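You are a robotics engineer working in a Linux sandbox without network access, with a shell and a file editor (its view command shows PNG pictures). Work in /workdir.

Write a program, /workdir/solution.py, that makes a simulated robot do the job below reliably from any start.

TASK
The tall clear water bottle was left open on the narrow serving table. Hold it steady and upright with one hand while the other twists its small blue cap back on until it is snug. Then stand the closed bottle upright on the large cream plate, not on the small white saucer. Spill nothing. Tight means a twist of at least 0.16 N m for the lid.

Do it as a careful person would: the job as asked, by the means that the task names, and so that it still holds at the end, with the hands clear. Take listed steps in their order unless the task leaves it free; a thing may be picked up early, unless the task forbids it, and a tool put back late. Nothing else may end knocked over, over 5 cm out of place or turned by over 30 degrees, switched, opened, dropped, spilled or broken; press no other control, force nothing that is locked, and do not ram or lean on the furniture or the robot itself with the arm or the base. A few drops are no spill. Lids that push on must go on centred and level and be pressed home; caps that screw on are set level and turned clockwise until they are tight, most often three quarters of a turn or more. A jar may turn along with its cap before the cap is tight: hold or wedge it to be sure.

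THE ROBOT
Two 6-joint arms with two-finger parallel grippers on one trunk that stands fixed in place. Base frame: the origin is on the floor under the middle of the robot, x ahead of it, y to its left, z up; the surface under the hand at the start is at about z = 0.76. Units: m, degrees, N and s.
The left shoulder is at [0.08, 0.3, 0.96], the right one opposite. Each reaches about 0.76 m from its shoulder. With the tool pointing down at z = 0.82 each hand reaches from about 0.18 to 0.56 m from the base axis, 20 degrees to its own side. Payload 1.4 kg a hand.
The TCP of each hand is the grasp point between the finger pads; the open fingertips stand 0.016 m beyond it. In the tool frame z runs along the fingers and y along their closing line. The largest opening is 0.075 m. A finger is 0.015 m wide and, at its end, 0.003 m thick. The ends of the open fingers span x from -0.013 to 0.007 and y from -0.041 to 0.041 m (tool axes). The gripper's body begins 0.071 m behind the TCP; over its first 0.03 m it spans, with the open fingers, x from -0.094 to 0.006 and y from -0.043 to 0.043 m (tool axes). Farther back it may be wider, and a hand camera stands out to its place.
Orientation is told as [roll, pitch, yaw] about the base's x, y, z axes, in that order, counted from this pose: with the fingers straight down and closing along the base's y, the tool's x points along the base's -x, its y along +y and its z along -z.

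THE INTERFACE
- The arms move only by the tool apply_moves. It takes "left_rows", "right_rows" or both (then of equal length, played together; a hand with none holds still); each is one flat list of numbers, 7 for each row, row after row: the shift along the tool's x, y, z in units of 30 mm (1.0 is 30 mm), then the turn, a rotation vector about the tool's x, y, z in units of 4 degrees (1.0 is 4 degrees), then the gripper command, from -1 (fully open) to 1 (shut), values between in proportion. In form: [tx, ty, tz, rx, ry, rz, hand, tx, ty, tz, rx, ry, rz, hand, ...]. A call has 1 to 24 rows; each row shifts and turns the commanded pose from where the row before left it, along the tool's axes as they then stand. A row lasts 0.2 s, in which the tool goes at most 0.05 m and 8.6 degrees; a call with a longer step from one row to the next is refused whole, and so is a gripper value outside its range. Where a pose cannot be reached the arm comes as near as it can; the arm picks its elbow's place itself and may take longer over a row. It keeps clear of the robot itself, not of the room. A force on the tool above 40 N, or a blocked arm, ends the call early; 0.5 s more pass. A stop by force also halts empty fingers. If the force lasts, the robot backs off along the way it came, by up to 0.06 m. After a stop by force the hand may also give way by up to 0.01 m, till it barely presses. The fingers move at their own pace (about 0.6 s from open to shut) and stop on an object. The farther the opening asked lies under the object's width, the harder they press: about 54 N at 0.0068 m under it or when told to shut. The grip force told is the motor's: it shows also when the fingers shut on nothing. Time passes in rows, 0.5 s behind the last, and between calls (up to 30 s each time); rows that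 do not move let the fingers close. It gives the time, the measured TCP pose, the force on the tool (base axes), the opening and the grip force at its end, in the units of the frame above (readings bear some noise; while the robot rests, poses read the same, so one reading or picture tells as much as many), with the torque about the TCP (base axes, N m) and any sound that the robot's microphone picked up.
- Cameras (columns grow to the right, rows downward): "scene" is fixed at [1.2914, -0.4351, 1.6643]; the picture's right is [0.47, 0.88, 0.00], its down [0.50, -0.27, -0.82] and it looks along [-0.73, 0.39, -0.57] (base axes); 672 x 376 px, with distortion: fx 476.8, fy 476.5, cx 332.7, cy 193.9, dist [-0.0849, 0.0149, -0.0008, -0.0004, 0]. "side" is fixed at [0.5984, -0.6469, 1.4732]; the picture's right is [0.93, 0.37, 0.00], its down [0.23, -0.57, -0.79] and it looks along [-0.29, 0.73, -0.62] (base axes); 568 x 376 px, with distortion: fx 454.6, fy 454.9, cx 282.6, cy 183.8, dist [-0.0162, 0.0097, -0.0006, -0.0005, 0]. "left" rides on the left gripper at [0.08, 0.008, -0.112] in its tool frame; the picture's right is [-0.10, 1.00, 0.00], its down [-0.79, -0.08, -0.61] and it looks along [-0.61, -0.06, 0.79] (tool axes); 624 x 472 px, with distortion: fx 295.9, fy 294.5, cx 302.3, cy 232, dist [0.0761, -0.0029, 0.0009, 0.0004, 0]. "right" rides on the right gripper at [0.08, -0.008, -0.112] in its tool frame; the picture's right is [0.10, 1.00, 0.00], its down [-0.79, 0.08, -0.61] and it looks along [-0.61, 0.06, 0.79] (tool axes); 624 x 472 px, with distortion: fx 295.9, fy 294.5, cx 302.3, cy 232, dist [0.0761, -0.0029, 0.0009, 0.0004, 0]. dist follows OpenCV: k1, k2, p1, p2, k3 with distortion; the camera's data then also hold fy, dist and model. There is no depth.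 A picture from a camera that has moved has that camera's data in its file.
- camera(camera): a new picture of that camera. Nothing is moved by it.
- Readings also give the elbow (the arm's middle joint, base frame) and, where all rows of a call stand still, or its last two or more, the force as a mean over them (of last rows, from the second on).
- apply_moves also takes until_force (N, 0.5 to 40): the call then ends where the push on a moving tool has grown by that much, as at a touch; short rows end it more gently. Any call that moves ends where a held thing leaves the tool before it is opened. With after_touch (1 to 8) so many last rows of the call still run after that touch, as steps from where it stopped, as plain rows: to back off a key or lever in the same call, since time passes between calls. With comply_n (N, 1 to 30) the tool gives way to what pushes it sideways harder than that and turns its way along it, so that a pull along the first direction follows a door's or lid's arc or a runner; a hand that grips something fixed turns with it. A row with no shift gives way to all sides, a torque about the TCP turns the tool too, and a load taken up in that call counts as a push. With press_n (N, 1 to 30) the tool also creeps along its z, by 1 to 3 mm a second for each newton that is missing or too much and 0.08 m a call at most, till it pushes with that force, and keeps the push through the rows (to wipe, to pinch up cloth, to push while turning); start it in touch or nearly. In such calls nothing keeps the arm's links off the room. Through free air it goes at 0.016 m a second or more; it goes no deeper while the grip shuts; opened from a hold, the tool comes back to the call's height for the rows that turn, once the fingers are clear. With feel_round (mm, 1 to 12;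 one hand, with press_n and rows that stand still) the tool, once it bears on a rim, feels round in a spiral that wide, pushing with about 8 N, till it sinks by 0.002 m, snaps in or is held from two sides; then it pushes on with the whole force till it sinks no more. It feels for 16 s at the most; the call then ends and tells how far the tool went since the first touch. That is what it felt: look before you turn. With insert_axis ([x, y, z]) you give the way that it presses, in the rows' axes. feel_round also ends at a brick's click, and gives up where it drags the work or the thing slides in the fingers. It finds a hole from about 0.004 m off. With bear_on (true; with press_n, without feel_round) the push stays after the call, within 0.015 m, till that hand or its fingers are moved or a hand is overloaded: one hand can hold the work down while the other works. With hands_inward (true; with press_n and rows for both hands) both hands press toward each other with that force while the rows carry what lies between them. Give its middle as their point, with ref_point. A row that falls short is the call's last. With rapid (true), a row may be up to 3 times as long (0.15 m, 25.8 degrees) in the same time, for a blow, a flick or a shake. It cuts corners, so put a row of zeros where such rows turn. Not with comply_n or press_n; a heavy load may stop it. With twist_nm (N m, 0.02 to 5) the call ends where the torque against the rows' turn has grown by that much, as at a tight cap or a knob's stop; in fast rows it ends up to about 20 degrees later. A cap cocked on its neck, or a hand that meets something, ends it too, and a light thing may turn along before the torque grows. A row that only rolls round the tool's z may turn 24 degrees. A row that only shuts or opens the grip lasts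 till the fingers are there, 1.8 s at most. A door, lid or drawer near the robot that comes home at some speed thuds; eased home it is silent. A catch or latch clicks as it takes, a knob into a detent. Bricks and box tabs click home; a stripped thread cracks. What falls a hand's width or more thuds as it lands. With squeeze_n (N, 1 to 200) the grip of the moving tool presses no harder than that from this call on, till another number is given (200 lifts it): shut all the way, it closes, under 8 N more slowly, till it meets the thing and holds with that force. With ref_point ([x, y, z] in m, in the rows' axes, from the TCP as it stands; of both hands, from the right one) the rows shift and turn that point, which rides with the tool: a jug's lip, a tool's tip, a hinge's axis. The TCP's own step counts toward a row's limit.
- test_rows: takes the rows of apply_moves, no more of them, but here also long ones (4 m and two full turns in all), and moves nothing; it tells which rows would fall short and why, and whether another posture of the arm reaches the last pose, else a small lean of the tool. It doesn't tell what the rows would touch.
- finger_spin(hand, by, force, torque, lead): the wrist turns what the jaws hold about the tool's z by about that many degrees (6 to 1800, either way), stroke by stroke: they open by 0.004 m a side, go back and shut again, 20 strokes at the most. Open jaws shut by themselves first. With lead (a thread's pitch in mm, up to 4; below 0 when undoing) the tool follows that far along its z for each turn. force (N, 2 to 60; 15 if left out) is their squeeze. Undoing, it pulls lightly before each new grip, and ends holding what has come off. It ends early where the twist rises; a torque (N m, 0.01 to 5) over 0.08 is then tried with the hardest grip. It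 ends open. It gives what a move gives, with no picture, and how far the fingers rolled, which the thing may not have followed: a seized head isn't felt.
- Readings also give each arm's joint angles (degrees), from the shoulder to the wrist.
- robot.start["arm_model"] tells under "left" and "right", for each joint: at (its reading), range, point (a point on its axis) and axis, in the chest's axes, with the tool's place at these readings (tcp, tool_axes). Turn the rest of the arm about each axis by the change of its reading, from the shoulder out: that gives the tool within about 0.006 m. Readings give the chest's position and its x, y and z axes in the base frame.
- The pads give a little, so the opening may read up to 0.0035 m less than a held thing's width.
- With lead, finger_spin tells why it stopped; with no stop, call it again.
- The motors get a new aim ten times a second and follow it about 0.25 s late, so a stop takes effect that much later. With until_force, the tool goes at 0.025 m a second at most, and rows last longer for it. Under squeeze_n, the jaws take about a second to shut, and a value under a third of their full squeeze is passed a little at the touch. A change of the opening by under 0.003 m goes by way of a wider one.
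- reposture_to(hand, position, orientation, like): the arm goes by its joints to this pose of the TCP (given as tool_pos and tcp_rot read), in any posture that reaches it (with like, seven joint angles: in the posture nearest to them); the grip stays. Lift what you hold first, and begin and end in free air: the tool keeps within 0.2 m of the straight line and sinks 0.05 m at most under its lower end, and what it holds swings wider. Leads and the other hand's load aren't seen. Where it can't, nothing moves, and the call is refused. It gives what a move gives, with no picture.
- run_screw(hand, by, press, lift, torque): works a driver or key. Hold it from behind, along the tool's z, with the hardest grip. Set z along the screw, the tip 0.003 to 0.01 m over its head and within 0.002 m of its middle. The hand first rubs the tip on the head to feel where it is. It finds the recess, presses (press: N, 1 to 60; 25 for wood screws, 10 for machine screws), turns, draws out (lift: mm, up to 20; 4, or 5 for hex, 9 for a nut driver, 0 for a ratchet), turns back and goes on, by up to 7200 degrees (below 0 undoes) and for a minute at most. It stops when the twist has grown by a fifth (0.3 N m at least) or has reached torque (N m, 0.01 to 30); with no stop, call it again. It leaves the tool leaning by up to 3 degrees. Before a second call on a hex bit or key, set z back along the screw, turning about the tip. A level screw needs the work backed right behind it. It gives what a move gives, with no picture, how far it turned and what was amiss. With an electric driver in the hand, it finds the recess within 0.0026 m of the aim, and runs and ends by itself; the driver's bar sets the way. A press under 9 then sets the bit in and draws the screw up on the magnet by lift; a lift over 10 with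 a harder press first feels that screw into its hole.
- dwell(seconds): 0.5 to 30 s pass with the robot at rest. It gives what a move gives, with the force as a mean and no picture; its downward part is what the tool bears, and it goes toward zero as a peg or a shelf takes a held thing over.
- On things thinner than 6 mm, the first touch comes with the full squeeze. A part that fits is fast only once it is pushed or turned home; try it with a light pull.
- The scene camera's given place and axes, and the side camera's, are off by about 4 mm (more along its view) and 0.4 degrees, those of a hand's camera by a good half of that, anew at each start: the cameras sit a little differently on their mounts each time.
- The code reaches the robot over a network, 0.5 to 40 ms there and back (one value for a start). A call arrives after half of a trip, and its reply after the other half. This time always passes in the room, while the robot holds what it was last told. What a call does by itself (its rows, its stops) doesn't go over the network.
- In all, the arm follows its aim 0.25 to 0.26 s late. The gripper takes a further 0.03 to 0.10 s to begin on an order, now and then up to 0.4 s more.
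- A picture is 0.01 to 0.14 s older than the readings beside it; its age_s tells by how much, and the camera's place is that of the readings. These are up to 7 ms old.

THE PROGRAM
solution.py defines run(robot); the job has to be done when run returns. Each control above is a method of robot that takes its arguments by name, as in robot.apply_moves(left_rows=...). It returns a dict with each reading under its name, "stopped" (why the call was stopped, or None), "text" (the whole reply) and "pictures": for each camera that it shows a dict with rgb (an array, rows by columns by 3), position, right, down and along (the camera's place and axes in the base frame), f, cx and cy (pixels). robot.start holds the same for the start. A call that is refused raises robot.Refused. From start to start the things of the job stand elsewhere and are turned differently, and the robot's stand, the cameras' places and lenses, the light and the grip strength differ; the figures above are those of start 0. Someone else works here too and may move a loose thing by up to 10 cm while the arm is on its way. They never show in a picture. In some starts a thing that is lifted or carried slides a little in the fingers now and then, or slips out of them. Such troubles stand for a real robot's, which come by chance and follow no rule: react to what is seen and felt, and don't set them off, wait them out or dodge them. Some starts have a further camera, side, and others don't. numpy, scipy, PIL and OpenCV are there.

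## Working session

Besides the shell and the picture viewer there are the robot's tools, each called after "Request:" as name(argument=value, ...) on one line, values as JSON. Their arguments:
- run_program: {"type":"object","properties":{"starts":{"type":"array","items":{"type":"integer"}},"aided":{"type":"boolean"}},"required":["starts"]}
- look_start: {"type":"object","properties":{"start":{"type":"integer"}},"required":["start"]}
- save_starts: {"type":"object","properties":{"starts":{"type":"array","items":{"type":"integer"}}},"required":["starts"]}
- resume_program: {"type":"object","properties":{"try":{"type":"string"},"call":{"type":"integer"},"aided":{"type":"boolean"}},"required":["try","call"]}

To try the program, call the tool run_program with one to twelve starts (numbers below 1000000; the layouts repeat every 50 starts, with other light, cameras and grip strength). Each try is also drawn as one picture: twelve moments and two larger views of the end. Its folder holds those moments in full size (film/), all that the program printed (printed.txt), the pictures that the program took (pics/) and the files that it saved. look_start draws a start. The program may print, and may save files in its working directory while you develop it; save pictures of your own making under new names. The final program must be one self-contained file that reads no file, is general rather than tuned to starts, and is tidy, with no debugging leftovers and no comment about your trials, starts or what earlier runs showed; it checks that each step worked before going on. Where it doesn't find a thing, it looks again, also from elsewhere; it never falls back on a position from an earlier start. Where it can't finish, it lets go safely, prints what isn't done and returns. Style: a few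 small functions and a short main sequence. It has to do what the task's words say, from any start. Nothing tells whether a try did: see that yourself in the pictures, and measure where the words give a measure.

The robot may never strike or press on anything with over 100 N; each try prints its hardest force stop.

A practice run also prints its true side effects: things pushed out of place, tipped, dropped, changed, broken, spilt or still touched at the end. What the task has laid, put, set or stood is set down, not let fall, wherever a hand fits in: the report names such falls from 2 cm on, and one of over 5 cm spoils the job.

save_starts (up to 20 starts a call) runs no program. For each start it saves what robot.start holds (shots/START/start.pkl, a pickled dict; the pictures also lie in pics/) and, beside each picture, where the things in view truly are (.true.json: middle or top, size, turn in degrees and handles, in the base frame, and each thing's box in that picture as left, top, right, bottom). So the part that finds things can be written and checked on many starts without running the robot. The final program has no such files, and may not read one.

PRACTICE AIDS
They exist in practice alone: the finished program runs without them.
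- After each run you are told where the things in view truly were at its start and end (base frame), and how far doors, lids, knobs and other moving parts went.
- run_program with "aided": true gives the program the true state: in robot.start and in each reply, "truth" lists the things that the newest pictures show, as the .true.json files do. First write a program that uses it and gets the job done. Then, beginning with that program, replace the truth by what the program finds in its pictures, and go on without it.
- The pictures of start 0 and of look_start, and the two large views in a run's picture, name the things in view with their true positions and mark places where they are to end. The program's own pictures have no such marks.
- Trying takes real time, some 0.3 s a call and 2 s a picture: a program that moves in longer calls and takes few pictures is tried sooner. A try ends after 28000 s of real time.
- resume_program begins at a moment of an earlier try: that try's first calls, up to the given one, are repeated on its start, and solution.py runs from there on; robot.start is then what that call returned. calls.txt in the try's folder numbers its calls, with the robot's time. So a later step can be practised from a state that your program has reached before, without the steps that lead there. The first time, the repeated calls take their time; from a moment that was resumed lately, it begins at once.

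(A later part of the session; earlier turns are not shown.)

```bash
cd /workdir/dev && cat p3_job.py
```

```text
# ---------------------------------------------------------------- finding

STATIONS = [("right", 45, 62), ("right", 10, 70), ("right", -25, 72), ("left", -45, 60), ("left", 0, 72),
            ("left", 45, 84), ("left", 90, 84), ("left", 20, 62), ("left", -25, 84),
            ("right", -45, 62), ("right", -10, 60), ("right", 25, 84)]


def park(arm, yaw=None, pitch=70):
    """Raise the hand above everything and draw it in."""
    if arm.aim[2] < 1.02:
        arm.move(arm.aim + 0.03 * UP, arm.aim_rot, speed=0.08)
        arm.move(at_height(arm.aim, 1.05), facing(yaw_of(arm.aim_rot), min(65, pitch_of(arm.aim_rot) + 25)))
    yaw = {"left": 0, "right": -20}[arm.name] if yaw is None else yaw
    arm.move(arm.polar(0.25, yaw, 1.08), facing(yaw, pitch), speed=0.24)


def survey(arms, things):
    """Look over the table with the given arms, from one station after another, until the things are found."""
    views = fixed_views(arms[0].robot)
    stations = [(arm, yaw, pitch) for name, yaw, pitch in STATIONS for arm in arms if arm.name == name]
    for count, (arm, yaw, pitch) in enumerate(stations, 1):
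        park(arm, yaw, pitch)
        views.append(arm.look())
        if count >= 2 * len(arms) + 1:
            places = [locate(views, thing) for thing in things]
            if all(place is not None for place in places):
                for arm in arms:
                    park(arm)
                return places
    raise Trouble("not everything was found on the table")


def table_spots(bottle, cap, plate):
    """Free places that must be on the table, since they lie between things that stand on it."""
    shares = np.linspace(0, 1, 16)
    ends = [plate + 0.06 * heading(yaw) for yaw in range(0, 360, 45)]
    spots = [(1 - a) * (bottle + b * (cap - bottle)) + a * end for a in shares for b in shares[:12:2] for end in ends]
    return [spot for spot in np.unique(np.round(spots, 2), axis=0) if apart(spot, plate) > 0.16]


def best_spot(spots, cost, allowed=lambda spot: True):
    spot = next((spot for spot in sorted(spots, key=cost) if allowed(spot)), None)
    if spot is None:
        raise Trouble("no free place is within reach")
    return spot


# ---------------------------------------------------------------- the bottle

GRIP_HEIGHT, GRIP_PITCH, STAND_OFF = 0.093, 17, 0.11
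BOTTLE_HEIGHT, BOTTLE_WEIGHT, PLATE_FLOOR = 0.213, 4.4, TABLE + 0.007


def side_yaw(arm, foot, back):
    """The heading for holding a bottle at this place with room to come from so far back, or None."""
    grip = at_height(foot, TABLE + GRIP_HEIGHT)
    for offset in (0, 15, -15, 30, -30, 45, -45, 60, -60):
        yaw = arm.bearing(foot) + offset
        way, rot = heading(yaw), facing(yaw, GRIP_PITCH)
        if apart(grip - (back + 0.12) * way, arm.base) > 0.19 and all(
                arm.reaches(p, rot) for p in (grip + 0.05 * UP + 0.015 * way, grip - back * way, grip - back * way + 0.04 * UP)):
            return yaw
    return None


def side_grip(pose, yaw, back):
    """The tool pose that is square to the bottle and so far short of holding it."""
    tilt = Rotation.align_vectors(axis_of(pose), UP)[0].as_matrix()
    return pose[:3] + tilt @ (GRIP_HEIGHT * UP - back * heading(yaw)), tilt @ facing(yaw, GRIP_PITCH)


def holds_bottle(arm):
    """Whether the fingers are on the bottle's body, about where they first gripped it."""
    return arm.grip > 0 and 0.057 < arm.gap < 0.068 and arm.grip_height < arm.first_height + 0.02


def take_bottle(arm, foot):
    """Close in on the bottle from the side, steering by the hand's camera, and grip it."""
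    yaw = side_yaw(arm, foot, STAND_OFF)
    if yaw is None:
        raise Trouble("the bottle is out of reach")
    away = -STAND_OFF * heading(yaw)
    arm.fingers(-1)
    arm.move(at_height(foot + 1.3 * away, 1.02), facing(yaw, 55))
    seen = locate([arm.look()] + fixed_views(arm.robot), bottle_from_afar, near=foot)
    note('hover',arm.name,seen if seen is None else mm(seen-foot),SPY.tr()) #D
    if seen is not None and apart(seen, foot) > 0.045:
        raise Trouble("the bottle has been moved")
    arm.reach(at_height(foot + 1.15 * away, TABLE + GRIP_HEIGHT + 0.035), facing(yaw, GRIP_PITCH + 5))
    pose, score = fit(arm.look(), bottle_close, np.r_[foot, 0, 0], 0.05, 0.05, 0.045, 7, count=5000)
    note('first',score,mm(pose[:3]-foot),np.degrees(pose[3:]).round(1),SPY.tr()) #D
    for back in (0.085, 0.055, 0.055, 0.055):
        if score < 0.5:
            break
        arm.reach(*side_grip(pose, yaw, back), speed=0.08)
        before, (pose, score) = pose, fit(arm.look(), bottle_close, pose, 0.015, 0.02, 0.015, 4)
        note('close',score,mm(pose[:3]-foot),np.degrees(pose[3:]).round(1),SPY.tr()) #D
        if back < 0.06 and score >= 0.5 and abs((pose - before)[:3] @ heading(yaw + 90)) < 0.002:
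            arm.reach(*side_grip(pose, yaw, 0.03), speed=0.05)
            arm.reach(*side_grip(pose, yaw, 0), speed=0.05)
            note('before',SPY.tr()) #D
            arm.fingers(1, squeeze_n=40)
            arm.first_height = arm.grip_height = arm.pos[2] - TABLE
            note('grip',arm.gap*1e3,mm(arm.pos),SPY.tr()) #D
            if holds_bottle(arm):
                return
            break
    let_go(arm)
    raise Trouble("the bottle was not gripped")


def let_go(arm):
    """Open the hand and draw it back from the bottle."""
    arm.fingers(-1)
    arm.move(arm.aim - 0.075 * heading(yaw_of(arm.aim_rot)) + 0.005 * UP, arm.aim_rot, speed=0.06)


def carry(arm, spot, lift=0.032):
    """Bring the held bottle to hang over a spot, in short steps. If it slides down, stand it up and lift it anew."""
    yaw = side_yaw(arm, spot, 0.075)
    if yaw is None:
        raise Trouble("the place for the bottle is out of reach")
    rot = turn((yaw - yaw_of(arm.goal_rot)) * UP) @ arm.goal_rot
    for _ in range(40):
        height, gap = TABLE + arm.grip_height + lift, arm.gap
        length, degrees, along = arm.arc(at_height(arm.goal, height), arm.goal_rot, at_height(spot, height), rot)
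        if arm.load and length < 0.001:
            return
        share = 1 / np.ceil(max(length / 0.045, degrees / 12)) if arm.load else 0
        arm.bear(*along(share), BOTTLE_WEIGHT, 3 if arm.load else 5)
        note('carry',round(share,2),mm(arm.pos-arm.goal),arm.gap*1e3,SPY.tr()) #D
        if arm.gap < 0.015:
            break
        if arm.pos[2] > height + 0.012 or arm.gap < gap - 0.004:
            midway, midway_rot = along(share / 2)
            arm.bear(at_height(midway, arm.pos[2] - 0.005), midway_rot, 0, 6)
            arm.grip_height = arm.pos[2] - TABLE
            note('SLID',mm(arm.grip_height-arm.first_height),arm.gap*1e3,SPY.tr(),show=True) #D
    raise Trouble("the bottle slipped out of the hand")


def set_down(arm, level=TABLE):
    arm.bear(at_height(arm.goal, level + arm.grip_height - 0.003), arm.goal_rot, 0, 7)
    arm.grip_height = arm.pos[2] - level
    note('set down',mm(arm.pos-arm.goal),mm(arm.grip_height-arm.first_height),arm.gap*1e3,SPY.tr()) #D


# ---------------------------------------------------------------- the cap

PINCH, FINGERTIP = np.array([-0.002, 0, 0.010]), np.array([0.007, 0, 0.016])
SEAT_DEPTH, TIGHT, OVER_BOTTLE = 0.0065, 0.33, 1.03


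def steepest(arm, points, flattest=42):
    """The steepest pitch at which the hand reaches all these points."""
    return next((pitch for pitch in range(90, flattest, -4)
                 if all(arm.reaches(point, facing(arm.bearing(point), pitch), 2) for point in points)), flattest)


def pinch(foot, rot, clearance):
    """Where the tool is when its pads are beside a cap and its tips so far above the cap's lower rim."""
    return at_height(foot - rot @ PINCH, foot[2] + clearance - (rot @ FINGERTIP)[2])


def holds_cap(arm):
    return arm.grip > 0 and 0.026 < arm.gap < 0.036


def take_cap(arm, foot, most_pitch):
    """Come down on the cap, steering by the hand's camera, pinch it and lift it."""
    yaw = arm.bearing(foot)
    arm.pitch = min(most_pitch, steepest(arm, [foot + 0.015 * (UP + heading(yaw)), foot + 0.08 * UP]))
    rot = facing(yaw, arm.pitch)
    arm.fingers(-1)
    arm.move(pinch(foot, rot, 0.12) - 0.04 * heading(yaw), facing(yaw, max(arm.pitch, 55)))
    seen = locate([arm.look()], cap_lying, near=foot)
    note('cap hover',arm.pitch,seen if seen is None else mm(seen-foot),SPY.tr()) #D
    if seen is None or apart(seen, foot) > 0.045:
        raise Trouble("the cap has been moved")
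    pose = np.r_[seen, 0, 0]
    for clearance, window in ((0.06, 0.035), (0.025, 0.012), (0.016, 0.006)):
        arm.reach(pinch(pose[:3], rot, clearance), rot, speed=0.1)
        pose, score = fit(arm.look(), cap_lying, pose * [1, 1, 1, 0, 0], window, window, window, 6)
        note('cap',score,mm(pose[:3]-foot),np.degrees(pose[3:]).round(1),SPY.tr()) #D
        if score < 0.62:
            raise Trouble("the cap has been moved")
    arm.reach(pinch(pose[:3], rot, 0.003), speed=0.04)
    arm.glide(arm.aim - 0.006 * UP, arm.aim_rot, speed=0.02)
    note('cap low',mm(arm.pos-pinch(pose[:3], rot, 0)),SPY.tr()) #D
    arm.fingers(1, squeeze_n=20)
    note('cap grip',arm.gap*1e3,SPY.tr()) #D
    arm.move(arm.goal + 0.04 * UP, speed=0.06)
    if not holds_cap(arm):
        raise Trouble("the cap was not gripped")


def find_cap_in_hand(arm, view):
    """The middle of the held cap's lower rim, in the tool's axes."""
    guess = arm.pos - pinch(np.zeros(3), arm.rot, 0.004)
    pose, score = fit(view, cap_held, np.r_[guess, 0, 0], 0.004, 0.006, 0.007)
    note('in hand',score,m1(pose[:3]-guess),SPY.tr()) #D
    if score < 0.3 or not holds_cap(arm):
        raise Trouble("the cap slipped in the hand")
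    return arm.rot.T @ (pose[:3] - arm.pos)


def find_mouth(view, thing, guess, sideways, up):
    pose, score = fit(view, thing, np.r_[guess, 0, 0], sideways, sideways, up, count=int(600 + 100000 * sideways))
    note(thing.__name__,score,m1(pose[:3]-guess)) #D
    if score < 0.4:
        raise Trouble("the bottle's neck is not where it should be")
    return pose[:3]


def hover(arm, mouth):
    """Bring the cap down to just over the mouth. Returns where it is held and the pose to command for landing."""
    for window, height in ((0.03, 0.028), (0.012, 0.014), (0.006, None)):
        view = arm.look()
        held, mouth = find_cap_in_hand(arm, view), find_mouth(view, neck_open, mouth, window, 0.7 * window)
        if height:
            arm.reach(mouth - arm.goal_rot @ held + height * UP, speed=0.06)
    return held, arm.aim + mouth - arm.pos - arm.rot @ held


def land(arm, aim):
    """Come down at a place until the cap is borne, always from the same side so that friction errs alike."""
    top = aim + 0.012 * UP
    corners = [arm.aim, at_height(arm.aim, top[2]), top + 0.01 * heading(arm.bearing(aim) + 135), top, aim]
    arm.play([(pos, arm.aim_rot) for a, b in zip(corners, corners[1:]) for pos in np.linspace(a, b, 4)[1:]])
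    for _ in range(7):
        height = arm.pos[2]
        arm.glide(arm.aim - 0.004 * UP, arm.aim_rot, speed=0.025)
        if height - arm.pos[2] < 0.0015:
            return
    raise Trouble("the cap was lowered and met nothing")


def next_offset(misses):
    """Given the seen offsets (ahead, aside) from the mouth at which the cap stayed on the rim, the likeliest one to fit."""
    grid = np.mgrid[-4:4.1:0.25, -3:3.1:0.25].reshape(2, -1).T / 1000

    def fits(offsets):
        return np.exp(-(np.linalg.norm(grid[:, None] - offsets, axis=2) / 0.0011) ** 4)

    odds = (4 + (((grid - [0.0005, 0]) / [0.0012, 0.0007]) ** 2).sum(1)) ** -3 * np.prod(1 - 0.9 * fits(misses), axis=1)
    return grid[np.argmax(fits(grid) @ odds)]


def seat_cap(arm, mouth):
    """Set the cap down on the mouth again and again, mending its place, until it sinks in. Returns the mouth."""
    held, aim = hover(arm, mouth)
    axes = turn(yaw_of(arm.goal_rot) * UP)[:, :2]
    aim, rim, misses = aim + axes @ [0.002, 0.001] + 0.004 * UP, 0, []
    while len(misses) < 16 and holds_cap(arm):
        land(arm, aim)
        cap = arm.pos + arm.rot @ held
        if arm.pos[2] < rim - 0.004:
            note('SEATED after',len(misses),'want',m1(want),SPY.tr(),show=True) #D
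            return find_mouth(arm.look(), neck_capped, cap + SEAT_DEPTH * UP, 0.004, 0.004)
        pose, score = fit(arm.look(), cap_on_rim, np.r_[cap, 0, 0], 0.004, 0.006, 0.007, 9, count=1500)
        note('rest',score,'off',fmt(np.degrees(pose[3:])@axes[:2],1),'true',m1((truth('c')-truth('b'))@axes),'moved',m1(pose[:3]-cap),SPY.tr()) #D
        if score < 0.4:
            raise Trouble("the cap is not seen on the mouth")
        held, rim = arm.rot.T @ (pose[:3] - arm.pos), arm.pos[2]
        misses.append(np.degrees(pose[3:]) / 1000 @ axes[:2])
        aim = at_height(aim + axes @ (next_offset(misses) - misses[-1]), arm.aim[2] + 0.008)
        want=next_offset(misses) #D
    raise Trouble("the cap did not go onto the neck")


def stroke_ends(arm, mouth, pitch, least):
    """The headings from and to which the hand can turn the cap; a flat hand stays above the least heading."""
    ends = []
    for step in (5, -5):
        yaw = middle = arm.bearing(mouth)
        while abs(yaw - middle) < 70 and (step > 0 or yaw > least or pitch > 62) and arm.reaches(
                pinch(mouth, rot := facing(yaw + step, pitch), -0.008), rot, 3):
            yaw += step
        ends.append(yaw)
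    return ends


def swing(arm, centre, degrees, sink=0.0, **options):
    """Turn the hand about the upright line through a point."""
    shares = np.linspace(0, 1, int(abs(degrees) / 6.5) + 2)[1:]
    return arm.play([(centre + turn(s * degrees * UP) @ (arm.aim - centre) - s * sink * UP, turn(s * degrees * UP) @ arm.aim_rot)
                     for s in shares], **options)


def stroke(arm, mouth, end):
    """Turn the held cap clockwise up to a heading and let go of it. Returns the angle and whether it is tight."""
    begin = yaw_of(arm.rot)
    resisted = swing(arm, mouth, min(end - yaw_of(arm.aim_rot), 0), 0.002, twist_nm=0.22)
    ms=[arm.moment[2]] #D
    for _ in range(7 if resisted else 0):
        if arm.moment[2] < TIGHT:
            swing(arm, mouth, -2.5)
            ms.append(arm.moment[2]) #D
    result = begin - yaw_of(arm.rot), bool(resisted and arm.moment[2] >= TIGHT)
    note('stroke',bool(resisted),result[0],ms,arm.gap*1e3,SPY.tr(),show=result[1]) #D
    arm.glide(arm.pos, arm.rot)
    arm.fingers(-0.4)
    return result


def regrip(arm, mouth, yaw, pitch):
    """Turn the open hand back to a heading, centre it on the cap and pinch. Returns the mouth."""
    arm.glide(pinch(mouth, rot := facing(yaw_of(arm.rot), pitch), -0.003), rot, speed=0.06)
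    swing(arm, mouth, yaw - yaw_of(rot))
    rot = facing(yaw, pitch)
    for _ in range(3):
        mouth = find_mouth(arm.look(), neck_capped, mouth, 0.008, 0.006)
        if np.linalg.norm(pinch(mouth, rot, -0.005) - arm.pos) < 0.002:
            break
        arm.reach(pinch(mouth, rot, -0.005), rot, speed=0.04)
    arm.fingers(1, squeeze_n=20)
    if not holds_cap(arm):
        raise Trouble("the cap was not gripped again")
    return arm.pos - pinch(np.zeros(3), arm.rot, -0.005)


# ---------------------------------------------------------------- the job

class Job:
    """The steps of the job, and what is known of its state."""

    def __init__(self, robot):
        self.robot, self.left, self.right = robot, Arm(robot, "left"), Arm(robot, "right")
        self.bottle = self.cap = self.plate = self.spots = self.mouth = None
        self.turned, self.tight, self.done = 0.0, False, False

    def next_step(self):
        if not holds_bottle(self.left):
            return self.hold_bottle
        if self.tight:
            return self.stand_on_plate
        if self.mouth is not None:
            return self.tighten_cap
        return self.put_cap_on if holds_cap(self.right) else self.fetch_cap

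    def work_spot(self, bottle, allowed=lambda spot: True):
        """The place for the bottle at which the right hand turns best and still has room to pick up the cap."""
        left, right = self.left, self.right

        def room(spot):
            return (spot - right.base) @ heading(right.bearing(self.cap) + 90)

        def cost(spot):
            return (max(apart(spot, right.base), 0.36) + 0.1 * apart(spot, left.base) + 3 * max(0.14 - room(spot), 0)
                    + 0.04 * (spot is not bottle))

        handy = [spot for spot in self.spots if 0.37 < apart(spot, left.base) < 0.64]
        return best_spot(handy + [bottle], cost, lambda spot: room(spot) > 0.1 and allowed(spot))

    def look_round(self):
        """Find the things that the job still needs. Returns the bottle's place."""
        arms = [self.right, self.left]
        for arm in arms:
            park(arm)
        if self.mouth is not None or holds_cap(self.right):
            return survey(arms, [bottle_from_afar])[0]
        bottle, self.cap, self.plate = survey(arms, [bottle_from_afar, cap_lying, plate_lying])
        self.spots = table_spots(bottle, self.cap, self.plate)
        note('survey',mm((bottle-truth('b'))[:2]),mm((self.cap-truth('c'))[:2]),mm((self.plate-truth('p'))[:2])) #D
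        return bottle

    def hold_bottle(self):
        """Get the bottle into the left hand; the right hand first passes it along if it stands out of reach."""
        left, right = self.left, self.right
        if left.grip > 0:
            bottle = at_height(left.goal, TABLE)
            let_go(left)
        else:
            bottle = self.look_round()
        if side_yaw(left, bottle, STAND_OFF) is None and not holds_cap(right):
            spot = self.work_spot(bottle, lambda spot: spot is not bottle and side_yaw(right, spot, 0.075) is not None)
            take_bottle(right, bottle)
            try:
                carry(right, spot + at_height(right.goal - bottle, 0))
            finally:
                set_down(right)
                let_go(right)
            park(right)
            bottle = spot
        take_bottle(left, bottle)

    def fetch_cap(self):
        """Bring the bottle to where it is out of the right hand's way and pick up the cap."""
        left, right, bottle = self.left, self.right, at_height(self.left.goal, TABLE)
        if self.cap is None:
            self.cap = survey([right], [cap_lying])[0]
        spot = self.work_spot(bottle)
        if apart(spot, bottle) > 0.015:
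            carry(left, spot)
            return set_down(left)
        cap, self.cap = self.cap, None
        take_cap(right, cap, steepest(right, [at_height(bottle + 0.015 * heading(right.bearing(bottle)), OVER_BOTTLE)]))

    def put_cap_on(self):
        """Lift the cap straight up, bring it across to the bottle and seat it."""
        right, mouth = self.right, at_height(self.left.pos, TABLE + BOTTLE_HEIGHT)
        above = at_height(right.aim, OVER_BOTTLE)
        right.move(above, facing(right.bearing(above), min(right.pitch, steepest(right, [above], 26))))
        rot = facing(right.bearing(mouth), right.pitch)
        right.reach(at_height(mouth - rot @ PINCH, OVER_BOTTLE), rot)
        self.mouth, self.turned = seat_cap(right, mouth), 0.0

    def tighten_cap(self):
        """Turn the seated cap stroke by stroke until the wrist feels that it is tight."""
        right, least = self.right, yaw_of(self.left.rot) + 60
        ends = {pitch: stroke_ends(right, self.mouth, pitch, least) for pitch in range(90, 41, -6)}
        pitch = max(ends, key=lambda pitch: min(ends[pitch][0] - ends[pitch][1], 110) + 0.5 * pitch)
        note('ranges',pitch,np.round(ends[pitch]),least) #D
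        if holds_cap(right):
            self.turned += stroke(right, self.mouth, stroke_ends(right, self.mouth, right.pitch, least)[1])[0]
        else:
            rot = facing(right.bearing(self.mouth), pitch)
            right.reach(pinch(self.mouth, rot, 0.04), rot)
            self.mouth = find_mouth(right.look(), neck_capped, self.mouth, 0.02, 0.015)
        while self.turned < 720:
            self.mouth = regrip(right, self.mouth, ends[pitch][0], pitch)
            angle, resisted = stroke(right, self.mouth, ends[pitch][1])
            self.turned += max(angle, 10)
            if resisted and self.turned > 170:
                note('turned',self.turned,show=True) #D
                self.tight = True
                return park(right)
        raise Trouble("the cap does not get tight")

    def stand_on_plate(self):
        """Carry the bottle until it is seen to hang over the middle of the plate, set it down and let go."""
        left = self.left
        for _ in range(4):
            plate = locate(fixed_views(self.robot), plate_lying, near=self.plate)
            note('plate',plate if plate is None else mm((plate-truth('p'))[:2]),mm((truth('b')-truth('p'))[:2]),SPY.tr()) #D
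            self.plate = survey([self.right], [plate_lying])[0] if plate is None else plate
            if apart(left.goal, self.plate) < 0.015:
                break
            carry(left, self.plate, 0.045)
        set_down(left, PLATE_FLOOR)
        height = PLATE_FLOOR + left.first_height
        foot = at_height(left.pos, height - GRIP_HEIGHT)
        let_go(left)
        left.move(at_height(left.goal, height + 0.01))
        pose, score = fit(left.look(), bottle_close, np.r_[foot, 0, 0], 0.025, 0.025, 0.025, 7, count=4000)
        note('end',score,np.degrees(pose[3:]).round(1),mm((truth('b')-truth('p'))[:2]),SPY.tr(),show=True) #D
        if score < 0.5:
            raise Trouble("the bottle is not seen standing on the plate")
        self.done = True

    def back_off(self):
        """After a step has failed, put down a bottle that still hangs and bring the right hand clear."""
        left, right = self.left, self.right
        if left.load:
            set_down(left)
        if self.mouth is not None and not self.tight:
            right.fingers(-0.4)
        if holds_cap(right):
            right.move(right.aim + 0.03 * UP, right.aim_rot, speed=0.06)
        else:
            park(right)

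    def leave(self):
        """Put down the cap if it is still held, and bring both hands clear."""
        left, right = self.left, self.right
        if holds_cap(right):
            spot = best_spot(self.spots, lambda spot: apart(spot, right.base) - 3 * min(apart(spot, left.pos), 0.15))
            rot = facing(right.bearing(spot), right.pitch)
            right.move(pinch(spot, rot, 0.04), rot)
            right.move(pinch(spot, rot, -0.01), speed=0.03)
            right.fingers(-1)
        if left.grip > 0:
            let_go(left)
        for arm in (right, left):
            park(arm)


def run(robot):
    job, troubles = Job(robot), 0
    for _ in range(40):
        try:
            job.next_step()()
        except (Trouble, robot.Refused) as trouble:
            print("Trouble:", trouble)
            note('TROUBLE',trouble,SPY.tr(),show=True) #D
            troubles += 1
            job.back_off()
        if job.done or troubles == 10:
            break
    job.leave()
    fixed_views(robot);note('time',SPY.last['time'],show=True) #D
    print("Done." if job.done else "Not done: the bottle is not on the plate" + ("." if job.tight else " and its cap is not tight."))
```

```bash
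cd /workdir/dev && cat dbg.py lib.py x_hop.py t31.py t32.py t20.py show.py; ls; ls ../runs | tail -30
```

```text
# ======== development wrapper (not part of the final program)
import pickle, sys, traceback
def fmt(v,n=3): return np.array2string(np.asarray(v,float),precision=n,suppress_small=True,floatmode='fixed',separator=',',max_line_width=200).replace(' ','')
SPY=None
class Spy:
    def __init__(s,robot):
        s.robot=robot; s.start=robot.start; s.Refused=robot.Refused; s.log=[]; s.T={}; s.last=robot.start; s.n=0; s.calls=[]
        s.take(robot.start)
    def take(s,r):
        for t in r.get('truth') or []: s.T[t['name']]=t
    def who(s):
        f=sys._getframe(2);n=[]
        while f and len(n)<8:
            n.append(f.f_code.co_name);f=f.f_back
        return [x for x in n if x not in('look','play','glide','move','reach','fingers','call','<listcomp>','<genexpr>','<lambda>','fixed_views')][0]
    def __getattr__(s,name):
        def call(*a,**k):
            r=getattr(s.robot,name)(*a,**k); s.take(r); s.n+=1; who=s.who()
            if name=='camera':
                r2=dict(r);r2['reply']={x:y for x,y in s.last.items() if x not in('pictures','arm_model')};r2['T']=dict(s.T);r2['n']=s.n
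                s.log.append((who,k['camera'],r2))
            else:
                s.last=r; s.calls.append((s.n,who,name,k,{x:y for x,y in r.items() if x not in('pictures','text')}))
                t=[l for l in r['text'].split('\n') if not l.startswith(('left','right','chest','time','stops so','stopped in'))]
                t+=[l[:40] for l in r['text'].split('\n') if 'out of reach' in l]
                if r['stopped'] and 'torque grew' not in r['stopped']: t.append(r['stopped'][:70])
                if t: note('TEXT',who,t,show=True)
            return r
        return call
    def tr(s):
        return ' '.join(f"{k}{mm(s.T[n]['centre'])}t{s.T[n].get('tilt')}"+(f"y{s.T[n].get('yaw'):.0f}" if k=='C' else '') for k,n in(('B','water bottle'),('C','lid')) if n in s.T)
LOGF=open('notes.txt','w',buffering=1)
def note(*a,show=False):
  for f in [LOGF]+[sys.stdout]*show:
    print(f"[{SPY.n} p{len(SPY.log)-1}]",*[fmt(x) if isinstance(x,np.ndarray) else (round(float(x),2) if isinstance(x,(float,np.floating)) else x) for x in a],file=f)
def truth(name): return np.array(SPY.T.get({'b':'water bottle','c':'lid','p':'side plate'}[name],{'centre':[0,0,0]})['centre'])
def mm(v): return fmt(np.asarray(v)*1e3,0).replace('.','')
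def m1(v): return fmt(np.asarray(v)*1e3,1)
real_run=run
def run(robot):
    global SPY
    SPY=Spy(robot)
    try: real_run(SPY)
    except Exception: traceback.print_exc(file=sys.stdout)
    finally:
        pickle.dump(SPY.log,open('log.pkl','wb')); pickle.dump((SPY.calls,{k:v for k,v in robot.start.items() if k!='pictures'}),open('calls.pkl','wb'))
import os
os.environ['OMP_NUM_THREADS']=os.environ['OPENBLAS_NUM_THREADS']='1'
import sys,pickle,glob,time; sys.path.insert(0,'/workdir/dev')
for f in ('p0_head','p1_arm','p2_see'): exec(compile(open(f'/workdir/dev/{f}.py').read(),f,'exec'))
from mont import mont
import geo
def fmt(v,n=3): return np.array2string(np.asarray(v,float),precision=n,suppress_small=True,floatmode='fixed',separator=',',max_line_width=200).replace(' ','')
class Rec(View):
    def match(s,c,*a,**k):
        s.curves.append(c); return View.match(s,c,*a,**k)
def curves(view,thing,pose):
    r=Rec(view.lens); r.curves=[]; thing(r,pose[None],1); return r.curves
def draw(view,items,box=None,S=2,gamma=.65,rad=1.5):
    im=cv2.resize(view.lens['rgb'][:,:,::-1].copy(),None,fx=S,fy=S,interpolation=cv2.INTER_CUBIC)
    im=(255*(im/255)**gamma).astype(np.uint8)
    for cs,col in items:
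      for c in cs:
        for z in c.ravel():
            if abs(z)<5000: cv2.circle(im,(int(((z.real+.5)*S-.5)*16),int(((z.imag+.5)*S-.5)*16)),int(rad*16),col,-1,cv2.LINE_AA,4)
    if box is not None:
        P=300*S;im=cv2.copyMakeBorder(im,P,P,P,P,0);b=[int(np.clip(x,-290,900))*S+P for x in box];im=im[b[1]:b[3],b[0]:b[2]]
    return im
def around(view,p,w,h=None):
    z=view.lathe(np.r_[p[:3],0,0][None],0,0,[0])[0,0];h=h or w;return (z.real-w,z.imag-h,z.real+w,z.imag+h)
def log(run): return pickle.load(open(glob.glob(f'/workdir/runs/{run}')[0]+'/log.pkl','rb'))
def runs(pat): return sorted((r.split('/')[-1] for r in glob.glob(f'/workdir/runs/{pat}')),key=lambda r:(r[:3],int(r.split('start')[1])))
NAME={'b':'water bottle','c':'lid','p':'side plate'}

def run(robot):
    robot.start.update(robot.dwell(seconds=.5))
    L=Arm(robot,'left'); L.grip=1
    robot.camera(camera='scene')
    p0,r0=L.pos,L.rot; side=heading(L.bearing(p0)+90)
    def braced(pos,rot,load):
        J=L.chain(L.posture(pos,rot)[0])[2]; sag=J@(J[2]*load/JOINT_STIFFNESS); return pos+sag[:3],turn(np.degrees(sag[3:]))@rot
    def go(tag,way,**o):
        t=robot.dwell(seconds=.5)['time']
        stop=L.play([braced(p0+d*side+h*UP,r0,w) for d,h,w in way],**o)
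        print(tag,o,'STOP '+stop[:52] if stop else 'ok',mm(L.pos-p0),'lag',mm(L.aim-L.pos),'%.1f'%np.linalg.norm(angles(L.aim_rot@L.rot.T)),'dt %.1f'%(SPY.last['time']-t-.2*len(way)),mm(L.force/1e3),'Bz %.0f'%(truth('b')[2]*1e3-867),SPY.T['water bottle']['tilt'])
        if L.gap<.058: raise SystemExit
        if stop:
            L.read(robot.dwell(seconds=1)); a=L.pos; f=L.force
            L.fingers(-1); L.read(robot.dwell(seconds=1)); print('   later',mm(a-p0),mm(f/1e3),'opened',mm(L.pos-p0),angles(L.rot@r0.T).round(1))
            L.aim,L.aim_rot=L.pos,L.rot; L.reach(p0,r0); L.aim,L.aim_rot=L.pos,L.rot; L.fingers(1)
        return not stop
    def down():
        d=(L.pos-p0)@side
        L.glide(p0+d*side-.003*UP,r0); L.glide(p0,r0)
    W=4.4;H=.045
    ramp=lambda n:[(0,H*s,W*s) for s in np.arange(1,n+1)/n]
    try:
        go('ramp',ramp(5),twist_nm=5); go('side',[(d,H,W) for d in (.013,.027,.04)],twist_nm=5); down()
        go('ramp',ramp(9),twist_nm=5); go('side plain',[(d,H,W) for d in (.013,.027,.04)]); down()
        go('over',ramp(5)+[(0,H+.005,W),(0,H+.005,W),(0,H-.005,W),(0,H-.015,W)]); go('side',[(d,H-.015,W) for d in (.013,.027,.04)]); down()
        go('ramp',ramp(5));down()
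    except SystemExit: pass
from lib import *
class Rb: pass
for run in runs(sys.argv[1]):
  calls,start=pickle.load(open(f'/workdir/runs/{run}/calls.pkl','rb'))
  rb=Rb();rb.start=start; A={a:Arm(rb,a) for a in('left','right')}; last=start
  for n,who,name,k,r in calls:
    if name!='apply_moves': continue
    a='left' if 'left_rows' in k else 'right'; arm=A[a]; p0=arm.pos
    for row in np.reshape(k[a+'_rows'],(-1,7)):
        arm.aim=arm.aim+arm.aim_rot@row[:3]*.03; arm.aim_rot=arm.aim_rot@turn(row[3:6]*4)
    arm.read(r)
    if who in('bear','go','hop'):
        dq=arm.posture(arm.aim,arm.aim_rot)[0]-arm.posture(arm.pos,arm.rot)[0]
        print(run,n,a[0],len(k[a+'_rows'])//7,'dt %.1f'%(r['time']-last['time']),'r %.2f'%apart(arm.pos,arm.base),'moved',fmt((arm.pos-p0)*1e3,0),'lag %.0f'%(np.linalg.norm(arm.aim-arm.pos)*1e3),'%.1f'%np.linalg.norm(angles(arm.aim_rot@arm.rot.T)),fmt(dq,1),fmt(arm.force,1),(r['stopped'] or '')[30:55])
    if r['stopped']: arm.aim,arm.aim_rot=arm.pos,arm.rot
    last=r
  
from lib import *
class Rb: pass
for run in runs(sys.argv[1]):
  calls,start=pickle.load(open(f'/workdir/runs/{run}/calls.pkl','rb'))
  rb=Rb();rb.start=start; A={a:Arm(rb,a) for a in('left','right')}; last=start
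  notes=open(f'/workdir/runs/{run}/notes.txt').read().split('\n'); oor={int(l.split()[0][1:]) for l in notes if 'out of reach' in l}
  print(run)
  for n,who,name,k,r in calls:
    if name!='apply_moves': continue
    a='left' if 'left_rows' in k else 'right'; arm=A[a]; p0=arm.pos
    for row in np.reshape(k[a+'_rows'],(-1,7)):
        arm.aim=arm.aim+arm.aim_rot@row[:3]*.03; arm.aim_rot=arm.aim_rot@turn(row[3:6]*4)
    arm.read(r)
    if who in sys.argv[2].split(',') and (who!='swing' or len(k[a+'_rows'])>20):
        q=arm.posture(arm.aim,arm.aim_rot)[0]
        print(n,who,a[0],len(k[a+'_rows'])//7,'r %.2f y%.0f p%.0f'%(apart(arm.pos,arm.base),yaw_of(arm.aim_rot),pitch_of(arm.aim_rot)),'lag',fmt((arm.aim-arm.pos)*1e3,0),'%.1f'%np.linalg.norm(angles(arm.aim_rot@arm.rot.T)),'want',fmt(q,0),'got',fmt(r[a+'_joint angles'],0),fmt(arm.force,0),'OOR' if n in oor else '',(r['stopped'] or '')[30:55])
    if r['stopped'] or n in oor: arm.aim,arm.aim_rot=arm.pos,arm.rot
    last=r
print(A['right'].limits,start['arm_model']['right']['range'])
from lib import *
run=sys.argv[1];a,b=int(sys.argv[2]),int(sys.argv[3])
calls,start=pickle.load(open(f'/workdir/runs/{run}/calls.pkl','rb'))
for n,who,name,k,r in calls:
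    if not a<=n<=b: continue
    T={t['name']:t for t in r.get('truth') or []}
    s=''
    arm='right' if 'right_rows' in k else 'left'
    pos=np.array(r['right_tool_pos']);rot=Rotation.from_euler('xyz',r['right_tcp_rot'],degrees=True).as_matrix()@TOOL_DOWN
    if 'lid' in T:
        c=np.array(T['lid']['centre']); s=f"cap in tool {fmt(rot.T@(c-pos)*1e3,1)} t{T['lid'].get('tilt')} C{fmt(c*1e3,1)}"
    print(n,who,arm,len(k.get(arm+'_rows',[]))//7,f"t={r['time']}",fmt(pos*1e3,1),f"y{yaw_of(rot):.0f} p{pitch_of(rot):.1f}",r['right_finger_gap'],r['right_finger_force'],fmt(r['right_wrist_force'],0),s,r['stopped'] or '')
print(T.get('lid'),T.get('water bottle'))
import sys,pickle; sys.path.insert(0,'/workdir/dev')
from mont import mont
run=sys.argv[1]; cols=int(sys.argv[2]); w=int(sys.argv[3]); sel=sys.argv[4:]
L=pickle.load(open(f'{run}/log.pkl','rb'))
idx=[i for i in range(len(L)) if not sel or str(i) in sel or L[i][0] in sel]
print([(i,L[i][0],L[i][1]) for i in range(len(L))])
mont([L[i][2]['pictures'][L[i][1]]['rgb'][:,:,::-1].copy() for i in idx],'/workdir/dev/o.png',cols,w,[f'{i} {L[i][0]} {L[i][1]}' for i in idx])
b.png
bak1
base0.py
build.sh
crop.py
dbg.py
e1.py
e10.py
e11.py
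e2.py
e3.py
e4.py
e5.py
e6.py
e7.py
e8.py
e9.py
f1.py
geo.py
grid.py
kin.py
lib.py
m1.py
m2.py
mont.py
o.png
o2.png
p0_head.py
p1_arm.py
p2_see.py
p3_job.py
p3_old.py
rect.py
sc0.png
sc1.png
sc2.png
sd0.png
show.py
sight.pkl
t1.py
t10.py
t11.py
t12.py
t13.py
t14.py
t15.py
t16.py
t2.py
t20.py
t21.py
t22.py
t23.py
t24.py
t25.py
t26.py
t27.py
t28.py
t29.py
t3.py
t30.py
t31.py
t32.py
t4.py
t5.py
t6.py
t7.py
t8.py
t9.py
v1.py
x_hop.py
x_side.py
018_start102
019_start105
020_start102
021_start105
022_start102
023_start150
023_start151
023_start152
023_start153
023_start154
023_start155
024_start152
025_start152
026_start153
027_start153
028_start153
029_start152
030_start150
031_start150
031_start151
031_start152
031_start153
031_start154
031_start155
032_start151
033_start154
034_start151
035_start151
036_start151
037_start151
```

```bash
cd /workdir/runs; for r in 032_start151 033_start154 034_start151 035_start151 036_start151 037_start151; do echo == $r; cat $r/printed.txt | cut -c1-260 | tail -30; done
```

```text
== 032_start151
[3 p0] TEXT go ['stopped in row 8 (left hand): the arm was blocked; the commanded pose ']
[3 p0] lift+side STOP stopped in row 8 (left hand): the arm was blocked; t [28,27,2] lag [0,0,0] gap 63.4 Bz 1.0 5
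== 033_start154
[3 p0] lift+side ok [27,27,28] lag [14,-9,72] gap 63.3 Bz 25.0 1
[6 p0] lift+side1 ok [6,3,27] lag [14,-8,74] gap 63.3 Bz 23.0 1
[9 p0] lift+dip ok [2,-1,23] lag [11,-11,73] gap 63.3 Bz 20.0 1
[12 p0] two a ok [-1,0,2] lag [8,-7,48] gap 63.3 Bz 0.0 0
[13 p0] TEXT go ['stopped in row 3 (left hand): the arm was blocked; the commanded pose ']
[13 p0] two b STOP stopped in row 3 (left hand): the arm was blocked; t [-6,6,2] lag [0,0,0] gap 63.1 Bz 1.0 4
== 034_start151
n2 w-2 ok [0,-0,-1] lag 27 dt 0.5 [-5,7,5]
n2 w-3 ok [0,-1,-2] lag 41 dt 0.5 [-3,3,6]
n2 w-4 ok [-1,-1,-3] lag 54 dt 0.6 [-4,7,8]
n2 w-5 ok [1,-4,-3] lag 68 dt 0.5 [-5,9,8]
n2 w-6 ok [2,-3,-4] lag 83 dt 0.6 [-4,8,8]
n5 w-2 ok [2,-3,-1] lag 29 dt 0.6 [-2,3,2]
n5 w-3 ok [1,-3,-2] lag 42 dt 0.6 [1,-0,3]
n5 w-4 ok [1,-3,-3] lag 55 dt 0.6 [-5,6,6]
n5 w-5 ok [1,-4,-3] lag 69 dt 0.6 [-2,4,5]
n5 w-6 ok [2,-5,-3] lag 83 dt 0.6 [-2,4,9]
n5 w-7.5 ok [3,-6,-4] lag 103 dt 0.6 [-3,6,11]
n12 w-2 ok [2,-4,-1] lag 29 dt 0.7 [1,-2,0]
n12 w-3 ok [2,-4,-2] lag 43 dt 0.6 [1,0,2]
n12 w-4 ok [2,-3,-3] lag 56 dt 0.7 [-1,2,4]
n12 w-5 ok [2,-4,-3] lag 69 dt 0.6 [-2,3,6]
n12 w-6 ok [3,-4,-3] lag 83 dt 0.8 [-4,6,6]
n12 w-7.5 ok [4,-7,-5] lag 103 dt 0.7 [-3,4,9]
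step 1 ok [4,-5,-0] lag 17 dt 0.6 [3,-5,0]
step 2 ok [4,-5,-1] lag 29 dt 0.5 [1,-1,1]
step 3 ok [5,-4,-1] lag 42 dt 0.7 [0,0,0]
step 4 ok [4,-4,-2] lag 55 dt 0.6 [0,1,4]
step 5 ok [4,-4,-3] lag 68 dt 0.6 [-1,2,5]
step 6 ok [4,-5,-4] lag 80 dt 0.6 [-4,6,8]
step 7 ok [2,-7,-4] lag 93 dt 0.6 [-5,8,9]
step 8 ok [3,-7,-5] lag 107 dt 0.5 [-7,11,11]
== 035_start151
[4 p0] TEXT go ['stopped in row 5 (left hand): the arm was blocked; the commanded pose ']
ramp {'comply_n': 30} STOP stopped in row 5 (left hand): the arm was blocked; t [-3,5,2] lag [0,0,0] dt 1.2 [-1,1,-2] Bz 1 5
== 036_start151
[4 p0] TEXT go ['stopped in row 8 (left hand): the arm was blocked; the commanded pose ']
still {} STOP stopped in row 8 (left hand): the arm was blocked; t [-4,5,3] lag [0,0,0] 0.0 dt 1.3 [-1,1,-1] Bz 1 5
   later [-4,5,3] [-0,1,-0] opened [-2,3,7] [ 3.1  2.2 -0.2]
over {} ok [5,-6,60] lag [5,-9,42] 7.5 dt 0.8 [-0,-1,-2] Bz 63 2
side {} ok [35,17,56] lag [8,-8,46] 7.8 dt 0.6 [-3,4,-3] Bz 59 2
ramp {'twist_nm': 5} ok [2,-1,32] lag [7,-14,70] 9.9 dt 0.6 [4,-4,-6] Bz 34 1
ramp {'until_force': 40} ok [1,-0,25] lag [8,-14,77] 10.5 dt 3.8 [-0,1,-9] Bz 27 1
== 037_start151
[4 p0] TEXT go ['stopped in row 5 (left hand): the arm was blocked; the commanded pose ']
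ramp {'twist_nm': 5} STOP stopped in row 5 (left hand): the arm was blocked; t [-4,5,3] lag [0,0,0] 0.0 dt 1.2 [-1,0,-2] Bz 1 5
   later [-4,5,3] [-0,0,-1] opened [-2,2,7] [ 2.8  1.9 -0.2]
Traceback (most recent call last):
  File "solution.py", line 941, in run
    try: real_run(SPY)
         ~~~~~~~~^^^^^
  File "solution.py", line 892, in run
    go('ramp',ramp(5),twist_nm=5); go('side',[(d,H,W) for d in (.013,.027,.04)],twist_nm=5); down()
                                   ~~^^^^^^^^^^^^^^^^^^^^^^^^^^^^^^^^^^^^^^^^^^^^^^^^^^^^^^
  File "solution.py", line 878, in go
    stop=L.play([braced(p0+d*side+h*UP,r0,w) for d,h,w in way],**o)
  File "solution.py", line 124, in play
    reply = self.robot.apply_moves(**{self.name + "_rows": [float(v) for v in rows]}, **options)
  File "solution.py", line 916, in call
    r=getattr(s.robot,name)(*a,**k); s.take(r); s.n+=1; who=s.who()
Refused: row 1 steps farther than a row can; nothing moved
```

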